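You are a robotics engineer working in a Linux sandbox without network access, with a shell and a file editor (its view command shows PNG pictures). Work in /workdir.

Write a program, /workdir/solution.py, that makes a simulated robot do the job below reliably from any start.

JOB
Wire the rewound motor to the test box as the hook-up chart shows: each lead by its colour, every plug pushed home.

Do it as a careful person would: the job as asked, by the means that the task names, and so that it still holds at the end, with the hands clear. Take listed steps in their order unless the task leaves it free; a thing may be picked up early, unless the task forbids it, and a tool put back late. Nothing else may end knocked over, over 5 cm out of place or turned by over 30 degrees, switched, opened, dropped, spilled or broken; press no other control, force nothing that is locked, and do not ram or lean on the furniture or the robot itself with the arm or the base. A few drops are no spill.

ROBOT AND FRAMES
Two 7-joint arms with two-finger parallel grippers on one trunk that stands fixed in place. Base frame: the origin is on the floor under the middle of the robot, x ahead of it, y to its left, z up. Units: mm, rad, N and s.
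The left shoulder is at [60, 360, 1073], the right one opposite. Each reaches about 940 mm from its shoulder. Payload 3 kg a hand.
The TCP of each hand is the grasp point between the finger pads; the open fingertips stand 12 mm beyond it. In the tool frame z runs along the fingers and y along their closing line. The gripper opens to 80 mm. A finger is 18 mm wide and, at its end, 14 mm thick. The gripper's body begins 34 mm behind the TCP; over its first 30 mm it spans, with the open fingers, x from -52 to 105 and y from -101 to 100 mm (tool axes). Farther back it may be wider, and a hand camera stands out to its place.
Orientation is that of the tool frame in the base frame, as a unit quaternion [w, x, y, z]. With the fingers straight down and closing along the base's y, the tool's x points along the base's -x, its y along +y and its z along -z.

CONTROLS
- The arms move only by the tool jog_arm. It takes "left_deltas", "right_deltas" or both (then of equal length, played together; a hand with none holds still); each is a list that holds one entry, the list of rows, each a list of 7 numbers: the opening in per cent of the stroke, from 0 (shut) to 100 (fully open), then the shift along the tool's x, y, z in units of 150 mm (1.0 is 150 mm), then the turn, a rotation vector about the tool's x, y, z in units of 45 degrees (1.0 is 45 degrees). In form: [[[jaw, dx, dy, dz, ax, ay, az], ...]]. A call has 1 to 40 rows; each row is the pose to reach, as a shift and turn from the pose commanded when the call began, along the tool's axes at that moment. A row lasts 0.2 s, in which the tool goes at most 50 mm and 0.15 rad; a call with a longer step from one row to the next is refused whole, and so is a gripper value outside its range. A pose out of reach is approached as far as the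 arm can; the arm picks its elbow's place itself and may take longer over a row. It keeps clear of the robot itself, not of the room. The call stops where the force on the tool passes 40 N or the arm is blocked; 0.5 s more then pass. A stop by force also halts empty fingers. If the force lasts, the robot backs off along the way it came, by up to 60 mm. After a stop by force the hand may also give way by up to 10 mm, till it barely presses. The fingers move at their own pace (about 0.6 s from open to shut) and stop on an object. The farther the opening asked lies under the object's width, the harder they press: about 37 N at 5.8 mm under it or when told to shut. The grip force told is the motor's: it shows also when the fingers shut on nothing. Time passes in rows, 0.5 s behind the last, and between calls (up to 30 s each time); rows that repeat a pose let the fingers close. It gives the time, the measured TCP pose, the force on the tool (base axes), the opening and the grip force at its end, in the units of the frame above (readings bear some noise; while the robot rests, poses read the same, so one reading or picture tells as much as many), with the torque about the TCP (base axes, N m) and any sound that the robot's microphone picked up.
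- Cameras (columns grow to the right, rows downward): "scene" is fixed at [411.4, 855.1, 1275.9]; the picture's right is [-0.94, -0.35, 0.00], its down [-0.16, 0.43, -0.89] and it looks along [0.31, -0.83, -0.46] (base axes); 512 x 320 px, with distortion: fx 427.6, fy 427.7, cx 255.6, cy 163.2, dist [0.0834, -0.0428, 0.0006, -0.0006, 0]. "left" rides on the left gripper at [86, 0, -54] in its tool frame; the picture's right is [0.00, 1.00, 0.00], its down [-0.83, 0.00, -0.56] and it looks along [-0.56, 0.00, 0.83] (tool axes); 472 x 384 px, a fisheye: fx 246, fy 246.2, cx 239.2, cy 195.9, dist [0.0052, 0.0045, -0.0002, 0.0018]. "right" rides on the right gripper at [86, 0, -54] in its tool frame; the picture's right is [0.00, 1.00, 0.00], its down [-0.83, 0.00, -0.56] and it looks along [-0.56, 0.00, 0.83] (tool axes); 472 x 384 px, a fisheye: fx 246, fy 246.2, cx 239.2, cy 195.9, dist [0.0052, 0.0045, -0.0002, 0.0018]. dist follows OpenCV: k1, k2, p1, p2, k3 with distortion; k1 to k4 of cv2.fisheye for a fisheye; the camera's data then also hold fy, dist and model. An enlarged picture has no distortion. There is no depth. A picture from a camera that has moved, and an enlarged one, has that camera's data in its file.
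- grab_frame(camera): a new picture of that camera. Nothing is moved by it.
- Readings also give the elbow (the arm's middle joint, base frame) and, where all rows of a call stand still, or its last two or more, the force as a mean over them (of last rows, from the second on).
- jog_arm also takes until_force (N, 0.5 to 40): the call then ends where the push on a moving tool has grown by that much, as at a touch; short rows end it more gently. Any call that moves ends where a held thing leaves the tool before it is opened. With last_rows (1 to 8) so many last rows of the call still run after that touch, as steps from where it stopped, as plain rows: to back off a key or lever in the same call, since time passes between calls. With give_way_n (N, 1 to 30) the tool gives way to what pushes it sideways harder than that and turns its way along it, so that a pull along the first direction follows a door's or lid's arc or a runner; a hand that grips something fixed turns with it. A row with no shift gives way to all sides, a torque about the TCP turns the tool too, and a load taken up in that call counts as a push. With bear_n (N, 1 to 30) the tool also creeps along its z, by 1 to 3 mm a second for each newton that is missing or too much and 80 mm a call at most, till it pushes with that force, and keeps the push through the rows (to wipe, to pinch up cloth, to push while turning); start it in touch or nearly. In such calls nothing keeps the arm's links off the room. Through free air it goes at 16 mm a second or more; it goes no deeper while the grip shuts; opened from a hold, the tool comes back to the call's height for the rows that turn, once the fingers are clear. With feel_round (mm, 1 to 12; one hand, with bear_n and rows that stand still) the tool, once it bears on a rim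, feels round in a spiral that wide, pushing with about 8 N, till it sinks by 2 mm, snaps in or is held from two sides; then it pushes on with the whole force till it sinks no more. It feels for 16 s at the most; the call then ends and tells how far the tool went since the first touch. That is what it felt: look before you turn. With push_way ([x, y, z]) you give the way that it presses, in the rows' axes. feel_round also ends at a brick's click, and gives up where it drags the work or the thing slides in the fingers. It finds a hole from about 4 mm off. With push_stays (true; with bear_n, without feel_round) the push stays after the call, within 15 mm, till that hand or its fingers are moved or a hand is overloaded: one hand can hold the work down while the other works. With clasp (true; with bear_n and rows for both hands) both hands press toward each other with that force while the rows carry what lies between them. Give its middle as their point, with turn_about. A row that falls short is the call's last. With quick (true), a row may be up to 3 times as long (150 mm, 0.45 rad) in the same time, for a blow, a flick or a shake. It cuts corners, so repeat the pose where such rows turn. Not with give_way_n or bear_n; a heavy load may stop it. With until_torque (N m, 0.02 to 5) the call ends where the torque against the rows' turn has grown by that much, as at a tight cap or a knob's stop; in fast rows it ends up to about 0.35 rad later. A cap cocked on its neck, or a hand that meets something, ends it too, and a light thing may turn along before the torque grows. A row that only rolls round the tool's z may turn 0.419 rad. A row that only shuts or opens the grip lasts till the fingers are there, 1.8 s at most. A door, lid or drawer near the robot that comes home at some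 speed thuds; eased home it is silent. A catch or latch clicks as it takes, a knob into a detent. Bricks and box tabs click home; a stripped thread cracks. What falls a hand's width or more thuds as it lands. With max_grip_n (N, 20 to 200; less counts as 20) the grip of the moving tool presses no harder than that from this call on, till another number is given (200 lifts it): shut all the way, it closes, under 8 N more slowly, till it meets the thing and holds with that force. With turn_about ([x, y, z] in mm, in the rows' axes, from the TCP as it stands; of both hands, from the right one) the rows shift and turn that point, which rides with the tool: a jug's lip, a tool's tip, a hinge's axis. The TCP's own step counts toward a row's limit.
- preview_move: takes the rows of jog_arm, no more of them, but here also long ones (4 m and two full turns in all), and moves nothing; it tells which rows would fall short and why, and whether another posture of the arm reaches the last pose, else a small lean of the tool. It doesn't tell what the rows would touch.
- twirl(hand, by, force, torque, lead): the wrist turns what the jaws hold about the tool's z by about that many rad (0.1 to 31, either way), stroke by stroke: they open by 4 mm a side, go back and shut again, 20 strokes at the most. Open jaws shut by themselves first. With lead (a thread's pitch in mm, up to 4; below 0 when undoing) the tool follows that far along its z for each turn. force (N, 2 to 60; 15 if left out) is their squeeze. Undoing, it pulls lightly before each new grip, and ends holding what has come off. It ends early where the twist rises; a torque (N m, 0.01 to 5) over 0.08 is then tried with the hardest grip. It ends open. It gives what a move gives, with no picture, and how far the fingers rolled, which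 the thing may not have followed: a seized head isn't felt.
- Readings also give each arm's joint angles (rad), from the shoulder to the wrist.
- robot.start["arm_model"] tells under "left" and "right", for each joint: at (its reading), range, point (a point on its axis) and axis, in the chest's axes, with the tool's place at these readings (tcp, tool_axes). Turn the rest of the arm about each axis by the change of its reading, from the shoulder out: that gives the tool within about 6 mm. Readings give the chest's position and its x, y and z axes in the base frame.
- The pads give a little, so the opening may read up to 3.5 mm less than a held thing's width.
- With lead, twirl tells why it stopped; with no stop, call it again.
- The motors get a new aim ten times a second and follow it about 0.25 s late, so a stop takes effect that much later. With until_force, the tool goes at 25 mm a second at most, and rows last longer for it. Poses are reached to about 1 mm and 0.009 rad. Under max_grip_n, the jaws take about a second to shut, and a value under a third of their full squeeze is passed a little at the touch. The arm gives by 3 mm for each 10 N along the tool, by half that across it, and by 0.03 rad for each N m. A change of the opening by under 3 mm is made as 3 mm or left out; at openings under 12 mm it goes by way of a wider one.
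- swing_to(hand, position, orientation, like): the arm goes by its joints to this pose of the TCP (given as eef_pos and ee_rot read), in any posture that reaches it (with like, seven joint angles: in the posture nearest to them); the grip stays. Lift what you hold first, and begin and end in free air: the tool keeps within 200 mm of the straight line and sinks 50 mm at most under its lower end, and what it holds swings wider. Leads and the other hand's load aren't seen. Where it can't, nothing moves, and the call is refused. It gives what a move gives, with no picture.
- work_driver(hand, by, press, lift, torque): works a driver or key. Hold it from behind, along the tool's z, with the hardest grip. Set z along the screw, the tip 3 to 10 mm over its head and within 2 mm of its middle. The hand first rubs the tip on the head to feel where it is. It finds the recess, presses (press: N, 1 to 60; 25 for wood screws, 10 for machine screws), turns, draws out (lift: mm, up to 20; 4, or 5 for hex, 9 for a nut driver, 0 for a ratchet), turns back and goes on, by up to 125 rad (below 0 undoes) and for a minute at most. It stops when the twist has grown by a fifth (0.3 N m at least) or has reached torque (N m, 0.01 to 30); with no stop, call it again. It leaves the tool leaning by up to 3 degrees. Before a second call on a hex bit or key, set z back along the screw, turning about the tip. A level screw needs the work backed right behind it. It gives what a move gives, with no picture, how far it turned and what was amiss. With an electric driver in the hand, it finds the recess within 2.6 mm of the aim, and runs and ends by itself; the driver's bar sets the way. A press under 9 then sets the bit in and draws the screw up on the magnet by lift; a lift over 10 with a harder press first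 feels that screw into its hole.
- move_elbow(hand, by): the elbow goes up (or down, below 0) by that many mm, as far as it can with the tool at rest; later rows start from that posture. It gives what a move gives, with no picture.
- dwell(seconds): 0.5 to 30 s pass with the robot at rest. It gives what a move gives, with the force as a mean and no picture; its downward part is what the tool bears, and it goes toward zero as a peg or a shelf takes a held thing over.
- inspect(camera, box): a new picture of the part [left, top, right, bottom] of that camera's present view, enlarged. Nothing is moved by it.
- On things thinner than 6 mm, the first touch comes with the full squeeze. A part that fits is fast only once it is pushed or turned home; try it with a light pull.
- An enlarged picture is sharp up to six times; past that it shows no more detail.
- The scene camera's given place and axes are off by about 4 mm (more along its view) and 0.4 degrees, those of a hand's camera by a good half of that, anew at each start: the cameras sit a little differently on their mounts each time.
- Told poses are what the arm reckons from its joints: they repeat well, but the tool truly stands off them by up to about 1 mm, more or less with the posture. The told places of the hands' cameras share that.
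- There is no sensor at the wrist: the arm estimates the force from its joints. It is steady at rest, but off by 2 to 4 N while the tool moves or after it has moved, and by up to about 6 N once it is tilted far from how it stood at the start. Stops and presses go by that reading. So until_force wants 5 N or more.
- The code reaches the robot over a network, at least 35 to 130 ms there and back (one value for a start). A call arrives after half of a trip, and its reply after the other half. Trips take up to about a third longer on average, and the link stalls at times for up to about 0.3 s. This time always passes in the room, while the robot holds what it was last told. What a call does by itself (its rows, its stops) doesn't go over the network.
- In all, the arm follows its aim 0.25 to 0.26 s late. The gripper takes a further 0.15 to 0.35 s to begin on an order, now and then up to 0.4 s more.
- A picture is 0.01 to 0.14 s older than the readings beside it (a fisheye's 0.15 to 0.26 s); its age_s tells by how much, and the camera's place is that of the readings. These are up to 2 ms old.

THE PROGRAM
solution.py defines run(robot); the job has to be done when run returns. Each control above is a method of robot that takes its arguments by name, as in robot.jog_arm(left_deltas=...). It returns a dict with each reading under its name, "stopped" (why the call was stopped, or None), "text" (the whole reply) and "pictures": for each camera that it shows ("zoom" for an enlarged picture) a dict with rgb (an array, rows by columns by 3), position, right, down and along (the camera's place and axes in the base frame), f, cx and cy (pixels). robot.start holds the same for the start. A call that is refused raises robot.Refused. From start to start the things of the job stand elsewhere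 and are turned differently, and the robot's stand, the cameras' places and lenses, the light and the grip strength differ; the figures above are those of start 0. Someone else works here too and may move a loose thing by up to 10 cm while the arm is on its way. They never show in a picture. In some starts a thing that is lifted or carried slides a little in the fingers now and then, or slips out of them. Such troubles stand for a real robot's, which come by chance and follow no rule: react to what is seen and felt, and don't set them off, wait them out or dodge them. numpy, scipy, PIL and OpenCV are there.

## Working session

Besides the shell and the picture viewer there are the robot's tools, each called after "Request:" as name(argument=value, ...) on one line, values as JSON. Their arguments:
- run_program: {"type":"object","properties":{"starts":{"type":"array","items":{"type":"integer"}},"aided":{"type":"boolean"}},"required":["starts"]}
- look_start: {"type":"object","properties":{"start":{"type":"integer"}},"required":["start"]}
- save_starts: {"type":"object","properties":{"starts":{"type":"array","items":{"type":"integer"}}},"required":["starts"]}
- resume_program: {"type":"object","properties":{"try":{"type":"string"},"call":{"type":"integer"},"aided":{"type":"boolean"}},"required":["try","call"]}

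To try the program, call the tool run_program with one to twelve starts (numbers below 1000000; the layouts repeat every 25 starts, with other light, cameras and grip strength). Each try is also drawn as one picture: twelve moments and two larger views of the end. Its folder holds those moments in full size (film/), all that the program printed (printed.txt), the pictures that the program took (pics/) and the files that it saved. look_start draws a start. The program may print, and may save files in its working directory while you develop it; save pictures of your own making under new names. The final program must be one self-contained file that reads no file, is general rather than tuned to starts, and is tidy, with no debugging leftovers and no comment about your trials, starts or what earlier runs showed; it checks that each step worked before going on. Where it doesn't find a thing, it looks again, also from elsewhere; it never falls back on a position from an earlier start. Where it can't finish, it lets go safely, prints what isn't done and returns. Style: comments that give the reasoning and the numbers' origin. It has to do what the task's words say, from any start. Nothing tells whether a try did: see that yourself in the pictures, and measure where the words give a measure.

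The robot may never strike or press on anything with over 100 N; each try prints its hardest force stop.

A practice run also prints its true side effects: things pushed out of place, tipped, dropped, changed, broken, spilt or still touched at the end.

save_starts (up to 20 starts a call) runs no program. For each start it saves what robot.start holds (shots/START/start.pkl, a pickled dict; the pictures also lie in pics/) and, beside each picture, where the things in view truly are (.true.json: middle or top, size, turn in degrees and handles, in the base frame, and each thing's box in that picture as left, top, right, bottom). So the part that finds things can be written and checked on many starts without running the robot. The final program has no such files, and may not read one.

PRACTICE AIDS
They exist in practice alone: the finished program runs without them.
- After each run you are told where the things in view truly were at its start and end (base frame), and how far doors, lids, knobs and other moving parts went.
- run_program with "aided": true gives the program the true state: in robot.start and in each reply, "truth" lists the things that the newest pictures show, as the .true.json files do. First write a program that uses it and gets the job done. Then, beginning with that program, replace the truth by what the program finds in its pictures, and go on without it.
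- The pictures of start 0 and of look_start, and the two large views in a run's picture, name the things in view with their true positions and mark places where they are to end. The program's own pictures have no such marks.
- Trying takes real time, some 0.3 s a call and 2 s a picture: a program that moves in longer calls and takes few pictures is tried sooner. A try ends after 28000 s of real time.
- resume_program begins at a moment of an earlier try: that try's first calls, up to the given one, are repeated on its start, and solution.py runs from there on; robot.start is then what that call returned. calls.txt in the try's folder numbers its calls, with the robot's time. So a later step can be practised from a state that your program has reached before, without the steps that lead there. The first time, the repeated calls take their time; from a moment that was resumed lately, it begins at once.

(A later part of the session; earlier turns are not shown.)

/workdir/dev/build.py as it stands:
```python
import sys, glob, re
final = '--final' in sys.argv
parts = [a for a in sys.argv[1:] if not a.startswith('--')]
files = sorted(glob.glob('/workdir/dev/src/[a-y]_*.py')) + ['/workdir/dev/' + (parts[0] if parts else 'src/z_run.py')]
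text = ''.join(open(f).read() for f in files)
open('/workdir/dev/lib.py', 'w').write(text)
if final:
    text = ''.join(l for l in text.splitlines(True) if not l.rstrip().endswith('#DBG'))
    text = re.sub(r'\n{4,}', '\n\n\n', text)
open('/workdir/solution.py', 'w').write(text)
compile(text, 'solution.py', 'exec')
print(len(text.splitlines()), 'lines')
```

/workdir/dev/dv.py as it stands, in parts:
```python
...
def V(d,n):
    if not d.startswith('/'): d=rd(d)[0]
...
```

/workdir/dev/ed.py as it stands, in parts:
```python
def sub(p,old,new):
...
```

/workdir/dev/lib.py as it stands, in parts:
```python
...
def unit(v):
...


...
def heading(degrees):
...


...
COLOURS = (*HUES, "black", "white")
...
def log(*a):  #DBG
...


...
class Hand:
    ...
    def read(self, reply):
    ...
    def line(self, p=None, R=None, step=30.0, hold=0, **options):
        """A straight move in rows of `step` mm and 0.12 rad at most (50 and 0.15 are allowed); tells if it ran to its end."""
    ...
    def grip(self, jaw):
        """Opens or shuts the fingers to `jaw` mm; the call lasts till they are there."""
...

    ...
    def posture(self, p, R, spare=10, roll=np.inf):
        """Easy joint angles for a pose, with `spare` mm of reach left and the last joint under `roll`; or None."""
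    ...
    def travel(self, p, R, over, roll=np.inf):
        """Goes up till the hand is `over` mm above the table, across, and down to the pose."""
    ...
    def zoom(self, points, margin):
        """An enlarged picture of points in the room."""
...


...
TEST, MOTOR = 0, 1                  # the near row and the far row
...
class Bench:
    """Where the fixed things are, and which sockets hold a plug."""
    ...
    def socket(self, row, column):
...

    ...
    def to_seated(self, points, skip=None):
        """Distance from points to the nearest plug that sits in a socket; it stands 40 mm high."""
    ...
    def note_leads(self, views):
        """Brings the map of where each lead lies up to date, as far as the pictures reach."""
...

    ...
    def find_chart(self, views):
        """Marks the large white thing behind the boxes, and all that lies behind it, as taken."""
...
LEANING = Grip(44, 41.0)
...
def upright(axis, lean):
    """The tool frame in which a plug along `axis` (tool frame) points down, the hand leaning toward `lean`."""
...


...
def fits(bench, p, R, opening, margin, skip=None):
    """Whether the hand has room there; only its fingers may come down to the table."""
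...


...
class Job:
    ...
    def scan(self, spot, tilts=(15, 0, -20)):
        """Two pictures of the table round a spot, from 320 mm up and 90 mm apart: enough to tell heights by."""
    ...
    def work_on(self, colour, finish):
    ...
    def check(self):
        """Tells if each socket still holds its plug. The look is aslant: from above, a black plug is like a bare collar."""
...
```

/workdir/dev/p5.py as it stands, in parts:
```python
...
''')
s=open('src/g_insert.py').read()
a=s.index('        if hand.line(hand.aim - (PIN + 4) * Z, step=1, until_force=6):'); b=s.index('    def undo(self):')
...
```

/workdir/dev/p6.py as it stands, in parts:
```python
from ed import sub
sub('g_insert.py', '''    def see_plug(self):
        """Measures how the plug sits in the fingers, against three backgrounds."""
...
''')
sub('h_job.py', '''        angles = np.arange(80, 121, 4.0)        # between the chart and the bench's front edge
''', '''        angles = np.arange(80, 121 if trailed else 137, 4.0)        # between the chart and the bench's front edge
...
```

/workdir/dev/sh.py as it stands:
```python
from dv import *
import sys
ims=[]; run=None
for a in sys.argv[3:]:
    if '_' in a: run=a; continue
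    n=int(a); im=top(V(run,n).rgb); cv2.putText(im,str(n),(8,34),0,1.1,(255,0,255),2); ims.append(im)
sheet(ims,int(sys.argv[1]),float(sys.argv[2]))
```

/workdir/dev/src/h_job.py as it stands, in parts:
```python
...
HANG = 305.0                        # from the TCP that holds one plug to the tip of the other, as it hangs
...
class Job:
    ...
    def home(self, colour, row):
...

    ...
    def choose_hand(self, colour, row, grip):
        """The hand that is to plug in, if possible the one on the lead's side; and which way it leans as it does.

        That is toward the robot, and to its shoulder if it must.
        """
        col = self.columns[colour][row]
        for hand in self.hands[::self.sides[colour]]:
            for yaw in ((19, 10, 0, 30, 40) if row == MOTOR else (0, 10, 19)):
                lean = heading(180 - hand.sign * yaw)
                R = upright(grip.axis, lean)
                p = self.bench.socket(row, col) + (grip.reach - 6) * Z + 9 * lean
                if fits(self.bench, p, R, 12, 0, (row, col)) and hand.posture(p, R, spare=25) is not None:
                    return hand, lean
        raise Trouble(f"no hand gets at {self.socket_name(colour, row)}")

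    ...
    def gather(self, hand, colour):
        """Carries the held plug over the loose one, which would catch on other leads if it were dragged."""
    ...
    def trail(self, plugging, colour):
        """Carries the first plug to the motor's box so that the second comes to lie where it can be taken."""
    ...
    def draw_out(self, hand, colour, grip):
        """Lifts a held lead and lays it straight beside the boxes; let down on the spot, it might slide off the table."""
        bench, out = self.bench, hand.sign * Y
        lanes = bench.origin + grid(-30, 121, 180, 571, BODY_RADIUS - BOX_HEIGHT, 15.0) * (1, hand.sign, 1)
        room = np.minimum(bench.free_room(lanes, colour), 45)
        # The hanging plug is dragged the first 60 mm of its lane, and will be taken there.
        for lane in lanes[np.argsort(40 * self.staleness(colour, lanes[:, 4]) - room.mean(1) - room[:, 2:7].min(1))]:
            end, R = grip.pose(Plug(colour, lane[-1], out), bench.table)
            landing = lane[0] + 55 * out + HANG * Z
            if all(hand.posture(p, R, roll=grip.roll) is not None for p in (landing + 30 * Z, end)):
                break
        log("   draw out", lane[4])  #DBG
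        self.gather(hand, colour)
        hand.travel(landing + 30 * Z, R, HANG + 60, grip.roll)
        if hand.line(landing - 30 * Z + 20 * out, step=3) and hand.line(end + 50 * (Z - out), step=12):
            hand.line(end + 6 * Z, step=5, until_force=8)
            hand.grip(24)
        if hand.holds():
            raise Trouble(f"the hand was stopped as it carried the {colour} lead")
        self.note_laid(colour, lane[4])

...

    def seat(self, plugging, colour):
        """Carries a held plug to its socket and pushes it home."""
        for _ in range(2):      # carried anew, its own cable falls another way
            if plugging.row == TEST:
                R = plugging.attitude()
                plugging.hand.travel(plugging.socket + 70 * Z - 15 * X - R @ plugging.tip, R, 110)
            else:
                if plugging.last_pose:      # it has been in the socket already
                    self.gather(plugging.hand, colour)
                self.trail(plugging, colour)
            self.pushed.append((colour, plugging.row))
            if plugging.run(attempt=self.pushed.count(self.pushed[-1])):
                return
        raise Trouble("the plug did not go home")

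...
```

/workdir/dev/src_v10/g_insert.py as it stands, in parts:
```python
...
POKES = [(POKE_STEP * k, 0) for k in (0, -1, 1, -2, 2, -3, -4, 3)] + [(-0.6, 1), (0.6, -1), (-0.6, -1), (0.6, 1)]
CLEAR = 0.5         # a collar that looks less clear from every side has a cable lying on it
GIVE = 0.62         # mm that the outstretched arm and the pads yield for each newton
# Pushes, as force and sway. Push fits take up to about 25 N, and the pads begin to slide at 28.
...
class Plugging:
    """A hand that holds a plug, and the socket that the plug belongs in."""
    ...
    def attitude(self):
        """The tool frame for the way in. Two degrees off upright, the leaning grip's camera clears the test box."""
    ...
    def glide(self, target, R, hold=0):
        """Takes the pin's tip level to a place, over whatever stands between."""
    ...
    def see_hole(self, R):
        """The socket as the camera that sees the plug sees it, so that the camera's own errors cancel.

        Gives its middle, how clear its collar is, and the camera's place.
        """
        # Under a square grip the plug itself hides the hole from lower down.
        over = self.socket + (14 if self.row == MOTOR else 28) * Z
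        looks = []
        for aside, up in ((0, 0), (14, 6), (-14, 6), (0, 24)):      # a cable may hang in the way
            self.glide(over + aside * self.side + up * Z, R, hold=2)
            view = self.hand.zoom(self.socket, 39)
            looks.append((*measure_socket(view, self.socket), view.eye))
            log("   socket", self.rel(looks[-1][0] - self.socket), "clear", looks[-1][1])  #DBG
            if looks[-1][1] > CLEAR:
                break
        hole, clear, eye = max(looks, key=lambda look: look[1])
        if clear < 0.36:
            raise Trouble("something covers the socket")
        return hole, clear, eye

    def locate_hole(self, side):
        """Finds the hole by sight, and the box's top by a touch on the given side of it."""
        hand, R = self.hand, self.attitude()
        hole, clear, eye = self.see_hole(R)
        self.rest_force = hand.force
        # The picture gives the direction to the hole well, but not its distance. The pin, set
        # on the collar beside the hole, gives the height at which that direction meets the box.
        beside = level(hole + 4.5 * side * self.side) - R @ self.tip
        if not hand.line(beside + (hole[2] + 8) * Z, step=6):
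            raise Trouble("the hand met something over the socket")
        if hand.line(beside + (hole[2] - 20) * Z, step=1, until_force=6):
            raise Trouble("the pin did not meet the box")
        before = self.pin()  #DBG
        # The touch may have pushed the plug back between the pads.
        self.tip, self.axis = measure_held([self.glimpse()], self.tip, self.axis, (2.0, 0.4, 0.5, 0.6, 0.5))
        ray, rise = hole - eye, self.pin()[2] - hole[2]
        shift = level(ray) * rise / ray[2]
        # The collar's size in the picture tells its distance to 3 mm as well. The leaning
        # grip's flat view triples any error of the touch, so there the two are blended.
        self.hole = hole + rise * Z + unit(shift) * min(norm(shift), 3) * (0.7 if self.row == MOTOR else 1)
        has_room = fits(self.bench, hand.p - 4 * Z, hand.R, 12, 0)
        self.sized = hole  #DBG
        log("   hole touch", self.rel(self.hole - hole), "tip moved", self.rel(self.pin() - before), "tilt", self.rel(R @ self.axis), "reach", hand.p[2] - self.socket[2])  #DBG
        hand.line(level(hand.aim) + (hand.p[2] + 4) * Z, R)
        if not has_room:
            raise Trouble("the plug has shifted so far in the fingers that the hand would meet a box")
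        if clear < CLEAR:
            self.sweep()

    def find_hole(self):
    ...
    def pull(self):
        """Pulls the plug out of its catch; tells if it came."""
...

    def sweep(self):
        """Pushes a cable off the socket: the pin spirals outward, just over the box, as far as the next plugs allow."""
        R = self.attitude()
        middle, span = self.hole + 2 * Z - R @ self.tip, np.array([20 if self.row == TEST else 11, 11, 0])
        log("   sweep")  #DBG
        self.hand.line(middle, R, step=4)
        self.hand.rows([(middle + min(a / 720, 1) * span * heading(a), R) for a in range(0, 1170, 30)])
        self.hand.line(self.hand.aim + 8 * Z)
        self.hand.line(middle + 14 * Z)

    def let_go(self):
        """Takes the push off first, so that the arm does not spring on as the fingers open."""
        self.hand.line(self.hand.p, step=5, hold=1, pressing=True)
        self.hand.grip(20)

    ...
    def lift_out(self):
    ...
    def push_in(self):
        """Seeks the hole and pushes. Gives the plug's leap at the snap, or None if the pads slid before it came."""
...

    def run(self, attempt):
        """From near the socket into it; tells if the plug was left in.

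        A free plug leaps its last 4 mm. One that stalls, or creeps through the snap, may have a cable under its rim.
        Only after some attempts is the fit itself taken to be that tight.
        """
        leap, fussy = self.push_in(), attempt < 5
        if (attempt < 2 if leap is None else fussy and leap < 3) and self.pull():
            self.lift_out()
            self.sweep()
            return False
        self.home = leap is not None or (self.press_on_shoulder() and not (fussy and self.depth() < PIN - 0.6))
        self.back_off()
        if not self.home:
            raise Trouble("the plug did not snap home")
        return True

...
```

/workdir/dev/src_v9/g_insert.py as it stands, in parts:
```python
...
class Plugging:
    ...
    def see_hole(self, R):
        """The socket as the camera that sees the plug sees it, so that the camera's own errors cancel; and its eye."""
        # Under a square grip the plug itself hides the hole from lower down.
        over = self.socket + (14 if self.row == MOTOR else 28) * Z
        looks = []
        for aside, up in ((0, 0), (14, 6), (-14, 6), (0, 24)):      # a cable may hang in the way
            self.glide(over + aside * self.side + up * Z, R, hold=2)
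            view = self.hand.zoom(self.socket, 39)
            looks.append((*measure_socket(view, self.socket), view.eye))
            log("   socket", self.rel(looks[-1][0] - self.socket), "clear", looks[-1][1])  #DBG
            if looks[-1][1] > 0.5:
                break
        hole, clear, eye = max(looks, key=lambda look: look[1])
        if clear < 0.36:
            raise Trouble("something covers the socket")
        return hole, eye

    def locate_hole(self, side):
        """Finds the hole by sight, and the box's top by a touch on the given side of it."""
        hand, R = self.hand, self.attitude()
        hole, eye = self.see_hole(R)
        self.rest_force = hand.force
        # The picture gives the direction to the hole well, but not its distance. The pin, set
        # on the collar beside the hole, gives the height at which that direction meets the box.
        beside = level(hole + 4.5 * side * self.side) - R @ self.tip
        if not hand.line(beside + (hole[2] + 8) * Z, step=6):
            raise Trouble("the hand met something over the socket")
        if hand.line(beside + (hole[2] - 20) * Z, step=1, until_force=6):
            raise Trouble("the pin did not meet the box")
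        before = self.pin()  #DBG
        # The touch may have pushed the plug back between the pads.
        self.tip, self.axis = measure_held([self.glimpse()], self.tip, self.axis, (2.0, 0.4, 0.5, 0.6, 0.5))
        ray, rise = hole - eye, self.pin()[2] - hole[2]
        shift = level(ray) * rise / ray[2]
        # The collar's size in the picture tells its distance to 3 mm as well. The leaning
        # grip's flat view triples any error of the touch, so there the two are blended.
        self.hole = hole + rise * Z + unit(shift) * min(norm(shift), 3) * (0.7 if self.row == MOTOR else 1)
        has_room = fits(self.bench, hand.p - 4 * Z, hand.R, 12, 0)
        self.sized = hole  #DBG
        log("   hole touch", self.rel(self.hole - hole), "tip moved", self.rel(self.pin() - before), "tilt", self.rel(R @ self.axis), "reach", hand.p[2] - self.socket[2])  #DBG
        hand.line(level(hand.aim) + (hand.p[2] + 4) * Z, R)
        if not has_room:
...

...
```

View /workdir/dev/m1.png

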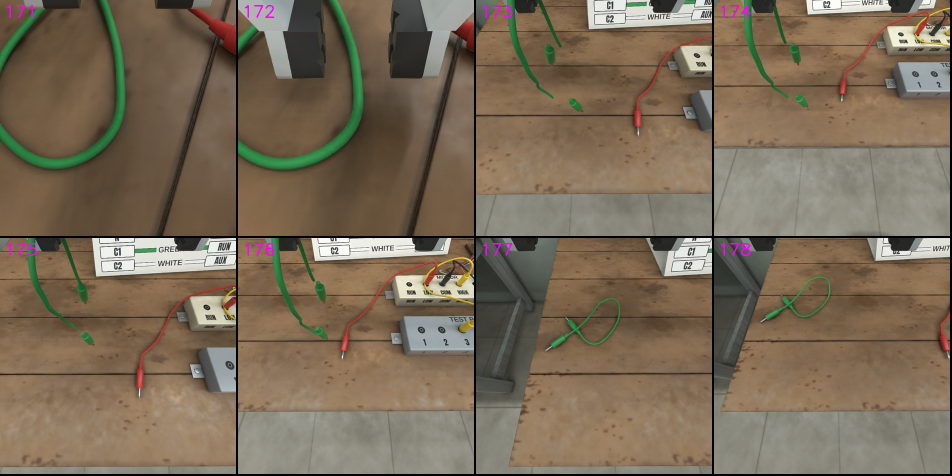

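```bash
cd /workdir/dev && python3 - <<'E'
from ed import sub
sub('g_insert.py', """        if clear < CLEAR:
            self.sweep()
""", "")
sub('g_insert.py', """CLEAR = 0.5         # a collar that looks less clear from every side has a cable lying on it
""", "")
sub('g_insert.py', "if looks[-1][1] > CLEAR:", "if looks[-1][1] > 0.5:")
sub('g_insert.py', """        Gives its middle, how clear its collar is, and the camera's place.""", """        Gives its middle and the camera's place.""")
sub('g_insert.py', "        return hole, clear, eye\n", "        return hole, eye\n")
sub('g_insert.py', "        hole, clear, eye = self.see_hole(R)\n", "        hole, eye = self.see_hole(R)\n")
s=open('src/g_insert.py').read()
a=s.index("    def sweep(self):"); b=s.index("    def let_go(self):")
s=s[:a]+'''    def sweep(self, way):
        """Strokes a cable off the socket with the pin; as far as there is room, for it springs most of the way back."""
        hand, R = self.hand, self.attitude()
        ends = []
        for length in (-12, 50):
            pins = self.hole + 2 * Z + np.linspace(0, length, 13)[:, None] * way
            free = [fits(self.bench, pin - R @ self.tip, R, 12, 1) and self.bench.to_seated(pin) > 10 for pin in pins[1:]]
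            ends.append(pins[np.cumprod(free).sum()] - R @ self.tip)
        log("   sweep", ends[0] + R @ self.tip - self.hole, ends[1] + R @ self.tip - self.hole)  #DBG
        hand.line(ends[0] + 14 * Z, R)
        for end in ends:
            hand.line(end, step=4, until_force=10)
        hand.line(hand.aim + 18 * Z)
        self.glide(self.hole + 20 * Z, R)

'''+s[b:]
a=s.index("    def run(self, attempt):"); b=s.index("        self.home = leap is not None or")
s=s[:a]+'''    def run(self, attempt):
        """From near the socket into it; tells if the plug was left in.

        A free plug leaps its last 4 mm. One that stalls, or creeps through the snap, may have a cable under its rim.
        That is stroked aside, each time another way. Only after some attempts is the fit itself taken to be so tight.
        """
        leap, fussy = self.push_in(), attempt < 7
        if (attempt % 4 if leap is None else fussy and leap < 3.6) and self.pull():
            self.lift_out()
            outward = Y * np.sign(2.5 - self.col)
            self.sweep(unit((outward, outward - X, X, -outward, -X)[(attempt - 1) % 5]))
            return False
'''+s[b:]
open('src/g_insert.py','w').write(s)

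sub('h_job.py', '''    def seat(self, plugging, colour):
        """Carries a held plug to its socket and pushes it home."""
        for _ in range(2):      # carried anew, its own cable falls another way
            if plugging.row == TEST:
                R = plugging.attitude()
                plugging.hand.travel(plugging.socket + 70 * Z - 15 * X - R @ plugging.tip, R, 110)
            else:
                if plugging.last_pose:      # it has been in the socket already
                    self.gather(plugging.hand, colour)
                self.trail(plugging, colour)
            self.pushed.append((colour, plugging.row))
''', '''    def carry(self, plugging, colour):
        if plugging.row == TEST:
            R = plugging.attitude()
            plugging.hand.travel(plugging.socket + 70 * Z - 15 * X - R @ plugging.tip, R, 110)
        else:
            if plugging.last_pose:      # it has been in the socket already
                self.gather(plugging.hand, colour)
            self.trail(plugging, colour)

    def seat(self, plugging, colour):
        """Carries a held plug to its socket and pushes it home."""
        for anew in (True, False, True, False):     # carried anew, its own cable falls another way
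            if anew:
                self.carry(plugging, colour)
            self.pushed.append((colour, plugging.row))
''')
sub('h_job.py', "if all(hand.posture(p, R, roll=grip.roll) is not None for p in (landing + 30 * Z, end)):", "if all(hand.posture(p, R) is not None for p in (landing + 30 * Z, end)):")
sub('h_job.py', "hand.travel(landing + 30 * Z, R, HANG + 60, grip.roll)", "hand.travel(landing + 30 * Z, R, HANG + 60)")
E
cat > e32.py <<'E'


def run(robot):
    job = Job(robot)
    hand = job.left
    hand.jaw = 0
    b = job.bench = job.right.bench = hand.bench = Bench(np.array([697.71, -98.02, 759.0]), 0.0)
    b.plugged[:] = [[0,0,1,1,0,0],[0,0,1,1,0,0]]
    job.columns = dict(red=(0,1), blue=(1,5), yellow=(2,3), black=(3,2), green=(4,0), white=(5,4))
    job.sides = dict(red=1, yellow=1, green=1, blue=-1, black=-1, white=-1)
    for c in COLOURS: b.leads[c] = np.zeros(b.chart.shape, bool)
    b.leads["green"][80, 220] = True
    job.last_seen["red"] = np.array([764., 172, 724])
    P = Plugging(hand, MOTOR, 1, heading(161.), np.array([24.04, -0.03, 33.48]), LEANING.axis)
    hand.line(hand.aim + 14 * Z)
    real, n = job.carry, []
    job.carry = lambda *a: real(*a) if n else n.append(1)
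    try:
        job.seat(P, "red")
    finally:
        hand.zoom(P.socket, 80)
E
python3 build.py e32.py
```

```text
1847 lines
```

Request:
resume_program(try="066_start208", call=493)

```text
start 208: the program ran to its end; ended at 1222 s after 121 calls; force stops 0; side effects: none; picture: runs/068_start208/film.png
truly, at the start (base frame, mm): red test lead middle [606.0, 185.0, 722.0]; red plug middle [607.0, 80.0, 726.0], turned 18.0 degrees; red plug middle [650.0, 89.0, 726.0], turned 180.0 degrees; blue test lead middle [632.0, -420.0, 723.0]; blue plug middle [635.0, -315.0, 726.0], turned 156.0 degrees; blue plug middle [677.0, -325.0, 726.0], turned 100.0 degrees; yellow test lead middle [782.0, 229.0, 724.0]; yellow plug middle [709.0, 153.0, 726.0], turned 147.0 degrees; yellow plug middle [746.0, 130.0, 726.0], turned 148.0 degrees; black test lead middle [716.0, -442.0, 723.0]; black plug middle [728.0, -338.0, 726.0], turned 151.0 degrees; black plug middle [769.0, -352.0, 726.0], turned -9.0 degrees; green test lead middle [858.0, 241.0, 724.0]; green plug middle [854.0, 137.0, 726.0], turned 10.0 degrees; green plug middle [898.0, 143.0, 726.0], turned 10.0 degrees; white test lead middle [876.0, -459.0, 723.0]
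truly, at the end (base frame, mm): red test lead middle [854.0, 16.0, 754.0]; red plug middle [804.0, 148.0, 726.0], turned 59.0 degrees; red plug middle [812.0, -40.0, 772.0], turned 152.0 degrees; blue test lead middle [628.0, -428.0, 723.0]; blue plug middle [635.0, -316.0, 726.0], turned 164.0 degrees; blue plug middle [688.0, -346.0, 726.0], turned -106.0 degrees; yellow test lead middle [785.0, -70.0, 796.0]; yellow plug middle [697.0, -80.0, 772.0], turned 81.0 degrees; yellow plug middle [812.0, -120.0, 772.0], turned -167.0 degrees; black test lead middle [790.0, -123.0, 795.0]; black plug middle [697.0, -120.0, 772.0], turned 119.0 degrees; black plug middle [812.0, -80.0, 772.0], turned 27.0 degrees; green test lead middle [754.0, 187.0, 724.0]; green plug middle [763.0, 85.0, 726.0], turned 177.0 degrees; green plug middle [788.0, 96.0, 727.0], turned -96.0 degrees; white test lead middle [876.0, -459.0, 723.0]
 touch [-1.29  0.2  -0.96] tip moved [ 0.1  -0.22 -0.26] tilt [ 0.04  0.   -1.  ] reach 42.4
    miss [-0.95 -0.01 -0.89] [-1.09 -1.43  7.4 ]
   poke -1.15 0 [-0.52 -0.2  -4.92] [-1.86 -0.43  1.6 ]
   steepen 0
   press 14 0 [ -0.74  -0.06 -11.07] [-2.15  0.11  9.5 ] 11.3
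   press 18 0 [ -0.72  -0.04 -13.75] [ 0.49  1.65 11.8 ] 11.3
   press 20 1 [ -0.31   0.23 -14.3 ] [-0.    0.32 17.9 ] 11.5
   press 22 2 [ -0.64   0.16 -14.65] [-1.49  0.65 20.1 ] 11.5
   press 24 3 [ -0.51   0.18 -16.95] [-0.45  1.01 20.1 ] 11.5
   DATA left 1 sized [ -1.79   0.38 -17.91] touch [ -0.51   0.18 -16.95] leap None
   press -12 0 [  0.73  -0.03 -15.44] [-2.13  0.96 -3.6 ] 11.5
   press -17 1 [-1.06 -0.41 -3.85] [ 0.73 -0.59 -0.2 ] 11.5
   press -21 2 [-4.48  0.32  8.85] [ 0.45 -0.69 -1.  ] 11.5
   sweep [ 8.49 -8.49  2.  ] [-35.36  35.36   2.  ]
   rest <red [795.1 129.1 725. ] yaw 116 dip -0 s 1.00> way 96.0 lean 0.0
   trailed [-0.49 -0.51 -0.84] [ 0.59  1.04 -0.11  1.33 -0.07  0.26  0.29]
   picture 16 left t 1162.9
   picture 17 left t 1164.9
   picture 18 left t 1167.9
   held [-2.29 -0.04 -1.16  0.27 -0.11 -0.  ] q 5.7 tip [12.46  0.11 35.12]
   picture 19 left t 1171.1
   socket [3.03 1.66 4.8 ] clear 0.42
   picture 20 left t 1173.7
   socket [3.33 1.84 5.29] clear 0.42
   picture 21 left t 1175.4
   socket [2.6  1.37 5.05] clear 0.53
   stopped left [801.4 -41.7 798.7] stopped in row 16 (left hand): the force on the tool changed by as much as was asked; the commanded pose now lies on the row's line, as far along as the tool got [-2.8 -1.6 -2.2]
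   picture 22 left t 1181.1
   held [-0.22  0.18 -0.28  0.05  0.    0.  ] q 5.43 tip [12.13  0.3  35.07]
   hole touch [-2.08  0.31 -1.69] tip moved [-0.26 -0.18  0.21] tilt [ 0.04 -0.   -1.  ] reach 39.7
    miss [ 0.46 -0.64  0.06] [ 0.61 -0.85  9.6 ]
    miss [-0.47 -0.35  0.16] [0.91 0.74 9.1 ]
    miss [ 1.7  -1.17 -0.14] [-0.25 -0.51  8.5 ]
    miss [-2.02 -0.26 -0.25] [-0.09 -0.66  8.1 ]
    miss [ 2.82 -1.02  0.06] [-1.16 -0.93  7.6 ]
    miss [-3.16 -0.22 -1.04] [-2.95  0.57  5.5 ]
   poke -4.6 0 [-3.77 -0.05 -4.05] [-2.35  0.67  3.5 ]
   steepen 0
   press 14 0 [ -0.24  -0.32 -10.7 ] [-3.91  1.83  8.1 ] 11.5
    heard: snap
   press 18 0 [  0.22   0.03 -15.08] [-1.99  2.7  10.7 ] 11.5
   press 20 1 [  0.67   0.03 -15.75] [-1.38  1.85 17.7 ] 11.5
   press 22 2 [  0.62   0.12 -15.81] [-2.64  1.84 21.6 ] 11.5
   DATA left 1 sized [ -1.46   0.42 -17.51] touch [  0.62   0.12 -15.81] leap 7.25
   picture 23 left t 1222.3
```

```bash
cd /workdir/runs && grep -n -A1 "===== yellow 1" 065_start186/printed.txt; awk 'NR>=95 && NR<=112' 065_start186/calls.txt | tr '\n' ';'; cd ../dev; python3 - <<'E'
from dv import *
v=V('065_start186',30); print(v.bench.origin, np.degrees(np.arctan2(v.bench.R[1,0],v.bench.R[0,0])))
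vs=[V('065_start186',n) for n in (1,3)]
b=v.bench
for w in vs: w.bench=b
b.find_chart(vs); print(b.chart_foot)
for n in (6,8,19,21): 
    ws=[V('065_start186',n+k) for k in (0,1)]
    for w in ws: w.bench=b
    b.note_leads(ws)
import zlib,base64
open('b186.txt','w').write(base64.b85encode(zlib.compress(pickle.dumps(dict(chart=b.chart.astype(np.int16),leads=b.leads)))).decode())
E
wc -c b186.txt
```

```text
62:===== yellow 1 False
63-   picture 21 left t 159.1
--
74:===== yellow 1 False
75-   picture 25 right t 205.3
95 172.1 s jog_arm;96 174.2 s jog_arm;97 175.8 s jog_arm;98 180.9 s jog_arm;99 182.7 s swing_to;100 183.7 s jog_arm;101 185.2 s jog_arm;102 186.8 s jog_arm;103 195.4 s jog_arm;104 198.2 s swing_to;105 200.5 s swing_to;106 203.4 s swing_to;107 205.3 s jog_arm;108 205.4 s inspect;109 206.9 s jog_arm;110 207.0 s inspect;111 210.2 s swing_to;112 211.9 s swing_to;[698.9  -98.56 758.8 ] -0.08996592645151735
[950.9   12.03 718.8 ]
30412 b186.txt
```

```bash
cd /workdir/dev && cat > e33.py <<'E'


def run(robot):
    job = Job(robot)
    job.left.jaw = 24
    b = job.bench = job.right.bench = job.left.bench = Bench(np.array([698.9, -98.56, 758.8]), -0.09)
    taken = (b.map[..., 0] > 950) & (np.abs(b.map[..., 1] - 12) < 130)
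    b.chart = 4 * ndimage.distance_transform_edt(~taken).astype(np.float32) - 6
    b.plugged[1, 2] = True
    job.columns = dict(red=(0,1), blue=(1,5), yellow=(2,3), black=(3,2), green=(4,0), white=(5,4))
    job.sides = dict(red=1, yellow=1, green=1, blue=-1, black=-1, white=-1)
    class P: home = True
    job.pluggings["black", 1] = P, None
    job.last_seen["yellow"] = np.array([694., -98, 764])
    job.last_seen["black"] = np.array([763., -299, 724])
    job.scan(b.origin + (70, 260, -40))
    real = job.choose_hand
    def choose(colour, row, grip):
        if row == TEST: return real(colour, row, grip)
        hand = job.right
        for yaw in (-19, -10, 0, 10, 19):
            lean = heading(180 + yaw)
            R = upright(grip.axis, lean)
            p = b.socket(row, 3) + (grip.reach - 6) * Z + 9 * lean
            ok = fits(b, p, R, 12, 0, (row, 3)), hand.posture(p, R, spare=25)
            log(yaw, ok)
            if ok[0] and ok[1] is not None: return hand, lean
    job.choose_hand = choose
    job.work_on("yellow", True)
    job.work_on("black", True)
    job.check()
E
python3 build.py e33.py
```

```text
1857 lines
```

Request:
resume_program(try="065_start186", call=103)

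```text
start 186: the program ran to its end; ended at 610 s after 232 calls; force stops 0; side effects: none; picture: runs/069_start186/film.png
truly, at the start (base frame, mm): red test lead middle [658.0, 232.0, 723.0]; red plug middle [616.0, 132.0, 726.0], turned -8.0 degrees; red plug middle [658.0, 131.0, 726.0], turned 145.0 degrees; blue test lead middle [608.0, -467.0, 723.0]; blue plug middle [616.0, -362.0, 726.0], turned 152.0 degrees; blue plug middle [658.0, -374.0, 726.0], turned 96.0 degrees; yellow test lead middle [735.0, 208.0, 722.0]; yellow plug middle [709.0, 106.0, 726.0], turned 4.0 degrees; yellow plug middle [753.0, 105.0, 726.0], turned 168.0 degrees; black test lead middle [731.0, -425.0, 723.0]; black plug middle [719.0, -320.0, 726.0], turned 164.0 degrees; black plug middle [763.0, -325.0, 726.0], turned 3.0 degrees; green test lead middle [752.0, 281.0, 724.0]; green plug middle [741.0, 174.0, 726.0], turned 2.0 degrees; green plug middle [790.0, 184.0, 726.0], turned 10.0 degrees; white test lead middle [876.0, -411.0, 723.0]
truly, at the end (base frame, mm): red test lead middle [658.0, 232.0, 723.0]; red plug middle [616.0, 132.0, 726.0], turned -8.0 degrees; red plug middle [657.0, 131.0, 726.0], turned 165.0 degrees; blue test lead middle [608.0, -467.0, 723.0]; blue plug middle [616.0, -362.0, 726.0], turned 152.0 degrees; blue plug middle [658.0, -374.0, 726.0], turned 96.0 degrees; yellow test lead middle [782.0, -106.0, 812.0]; yellow plug middle [812.0, -120.0, 772.0], turned -176.0 degrees; yellow plug middle [697.0, -80.0, 772.0], turned -169.0 degrees; black test lead middle [788.0, -139.0, 812.0]; black plug middle [812.0, -80.0, 772.0], turned 11.0 degrees; black plug middle [697.0, -120.0, 772.0], turned -168.0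 degrees; green test lead middle [688.0, 123.0, 725.0]; green plug middle [749.0, 13.0, 726.0], turned -143.0 degrees; green plug middle [804.0, 166.0, 726.0], turned -78.0 degrees; white test lead middle [876.0, -411.0, 723.0]
mmanded pose now lies on the row's line, as far along as the tool got [1.7 0.2 1.9]
   picture 32 left t 478.5
   held [ 0.51 -0.03  1.56  0.04 -0.1   0.  ] q 2.56 tip [-38.05  -1.86   1.87]
   hole touch [-0.42 -0.01 -1.12] tip moved [ 1.58  0.14 -0.51] tilt [ 0.  0. -1.] reach 41.3
   poke 0.0 0 [-0.34 -0.09 -3.67] [-3.   0.5  2.9]
   steepen 0
   press 14 0 [ -0.45  -0.14 -11.46] [-2.3 -0.3 10.2] 11.2
    heard: snap
   press 18 0 [ -0.56  -0.13 -15.75] [-3.7  2.2 10.9] 11.2
   press 20 1 [ -0.67  -0.03 -16.15] [-2.3  1.9 20.3] 11.2
   DATA left 0 sized [ -1.09  -0.04 -17.26] touch [ -0.67  -0.03 -16.15] leap 6.28
===== black 0 True
   picture 33 right t 516.4
   picture 34 right t 518.0
search black [ 763. -299.  724.] [<black [ 764.1 -299.3  724.8] yaw -135 dip -0 s 0.84>]
   pick right <black [ 764.1 -299.3  724.8] yaw -135 dip -0 s 0.84> <grip -90 skew 0 open 26>
   picture 35 right t 528.5
   close <black [ 765.7 -300.9  724.8] yaw -135 dip -0 s 0.83>
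   picture 36 right t 531.0
   close <black [ 765.4 -300.6  724.8] yaw -135 dip -0 s 0.78>
   gripped 11.2 z -0.1 [-0.52  1.27  0.85  1.35 -1.04  0.99 -3.37]
   prior [-37.64  -0.     7.53] [-1. -0.  0.]
   picture 37 right t 549.1
   picture 38 right t 550.7
   picture 39 right t 552.5
   held [ 7.2  -2.32  3.38  1.64 -0.43  0.  ] q 3.26 tip [-44.84   2.61   3.15]
   picture 40 right t 555.2
   socket [5.4  3.46 1.16] clear 0.71
   stopped right [ 689.  -123.9  802.4] stopped in row 14 (right hand): the force on the tool changed by as much as was asked; the commanded pose now lies on the row's line, as far along as the tool got [3.  0.5 0.6]
   picture 41 right t 560.1
   held [-0.27  0.07 -0.   -0.1   0.2   0.01] q 2.52 tip [-44.57   2.41   3.22]
   hole touch [-0.76  0.06 -2.06] tip moved [-0.07 -0.2   0.27] tilt [-0. -0. -1.] reach 43.6
   poke 0.0 0 [-0.32  0.26 -3.89] [ 0.7 -0.9  3.2]
   steepen 0
   press 14 0 [ -0.17   0.17 -10.37] [ 2.4  1.4 12. ] 11.2
   press 18 0 [ -0.42   0.07 -11.64] [ 1.6  1.5 16.9] 11.2
   press 20 1 [ -0.62   0.17 -13.34] [ 1.   1.5 15.5] 11.2
    heard: snap
   press 22 2 [ -0.92  -0.13 -16.34] [-3.   0.4 16.7] 11.2
   press 24 3 [ -1.6   -0.19 -18.7 ] [-3.8 -1.3 19. ] 11.2
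   DATA right 0 sized [ -2.36  -0.13 -20.77] touch [ -1.6   -0.19 -18.7 ] leap 4.7
   picture 42 left t 608.6
   picture 43 left t 610.1
check [ 1.    1.   -0.22  0.15  1.    1.    1.    1.   -0.12 -0.34  1.    0.76] [ 1.    1.   -0.3   0.1   1.    1.    1.    1.    0.01 -0.53  0.49  1.  ] [0, 0]
```

```bash
cd /workdir/dev; W=330 ./lg2.sh 069_start186; n=$(ls ../runs/069_start186/v*.pkl | wc -l); python3 sh.py 2 0.9 069_start186 $((n-1)) $n
```

```text
[2] yellow 1 True | -19 (np.True_, array([0.91, 1.17, -0.72, 1.53, -0.05, 0.12, 1.11])) | s [<[695 -99 764] yaw -77 s 0.94>, <[801 115 724] yaw 19 s 0.85>] | pick right <yellow [695 -99 764] yaw -77 s 0.94> <grip 44 skew 0 open 26> | rest <yellow [758 102 724] yaw 124 s 1.00> way 104 lean 25.0 | IN right clear 0.66 misses 0 pres
[11] yellow 0 True | s [<[741 144 724] yaw 116 s 0.83>] | pick left <yellow [741 144 724] yaw 116 s 0.83> <grip -90 skew 0 open 26> | 
    [15] ! With the yellow lead, something lies under the fingers beside the yellow plug. 
[15] yellow 0 True | s [<[743 145 724] yaw 118 s 0.84>] | pick left <yellow [743 145 724] yaw 118 s 0.84> <grip -90 skew 0 open 26> | 
    [19] ! With the yellow lead, something lies under the fingers beside the yellow plug. 
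[19] yellow 0 True | s [<[742 144 724] yaw 119 s 0.85>] | move to <yellow [721 111 724] yaw 112 s 1.00> | pick left <yellow [742 144 724] yaw 119 s 0.85> <grip -135 skew 0 open 21> | 
[23] yellow 0 True | s [<[715 111 724] yaw 119 s 0.87>] | pick left <yellow [715 111 724] yaw 119 s 0.87> <grip -90 skew 0 open 26> | IN left clear 0.79 misses 0 press 20 err [-0.67 -0.03 -16.15] leap 6.28 reach 41.3 | 
[32] black 0 True | s [<[764 -299 724] yaw -135 s 0.84>] | pick right <black [764 -299 724] yaw -135 s 0.84> <grip -90 skew 0 open 26> | IN right clear 0.71 misses 0 press 24 err [-1.6 -0.19 -18.7] leap 4.7 reach 43.6 | 
    [43] ! check [1. 1. -0.22 0.15 1. 1. 1. 1. -0.12 -0.34 1. 0.76] [1. 1. -0.3 0.1 1. 1. 1. 1. 0.01 -0.53 0.49 1.] [0, 0] 
```

View /workdir/dev/m1.png

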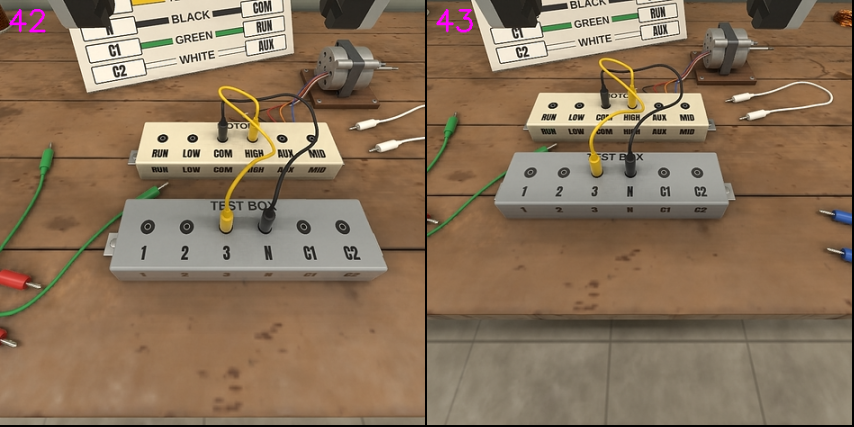

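```bash
cd /workdir/dev && python3 - <<'E'
from ed import sub
sub('h_job.py', '''        That is toward the robot, and to its shoulder if it must.
        """
        col = self.columns[colour][row]
        for hand in self.hands[::self.sides[colour]]:
            for yaw in ((19, 10, 0, 30, 40) if row == MOTOR else (0, 10, 19)):
                lean = heading(180 - hand.sign * yaw)
''', '''        That is toward the robot, and at the motor's box a little to the lead's side: with that twist its loop stands up.
        """
        col, side = self.columns[colour][row], self.sides[colour]
        for hand in self.hands[::side]:
            for yaw in ((19, 10, 0, 30, 40, -10, -19) if row == MOTOR else (0, 10, -10, 19, -19)):
                lean = heading(180 - side * yaw)
''')
E
python3 build.py; cp -r src src_v11
```

```text
1844 lines
```

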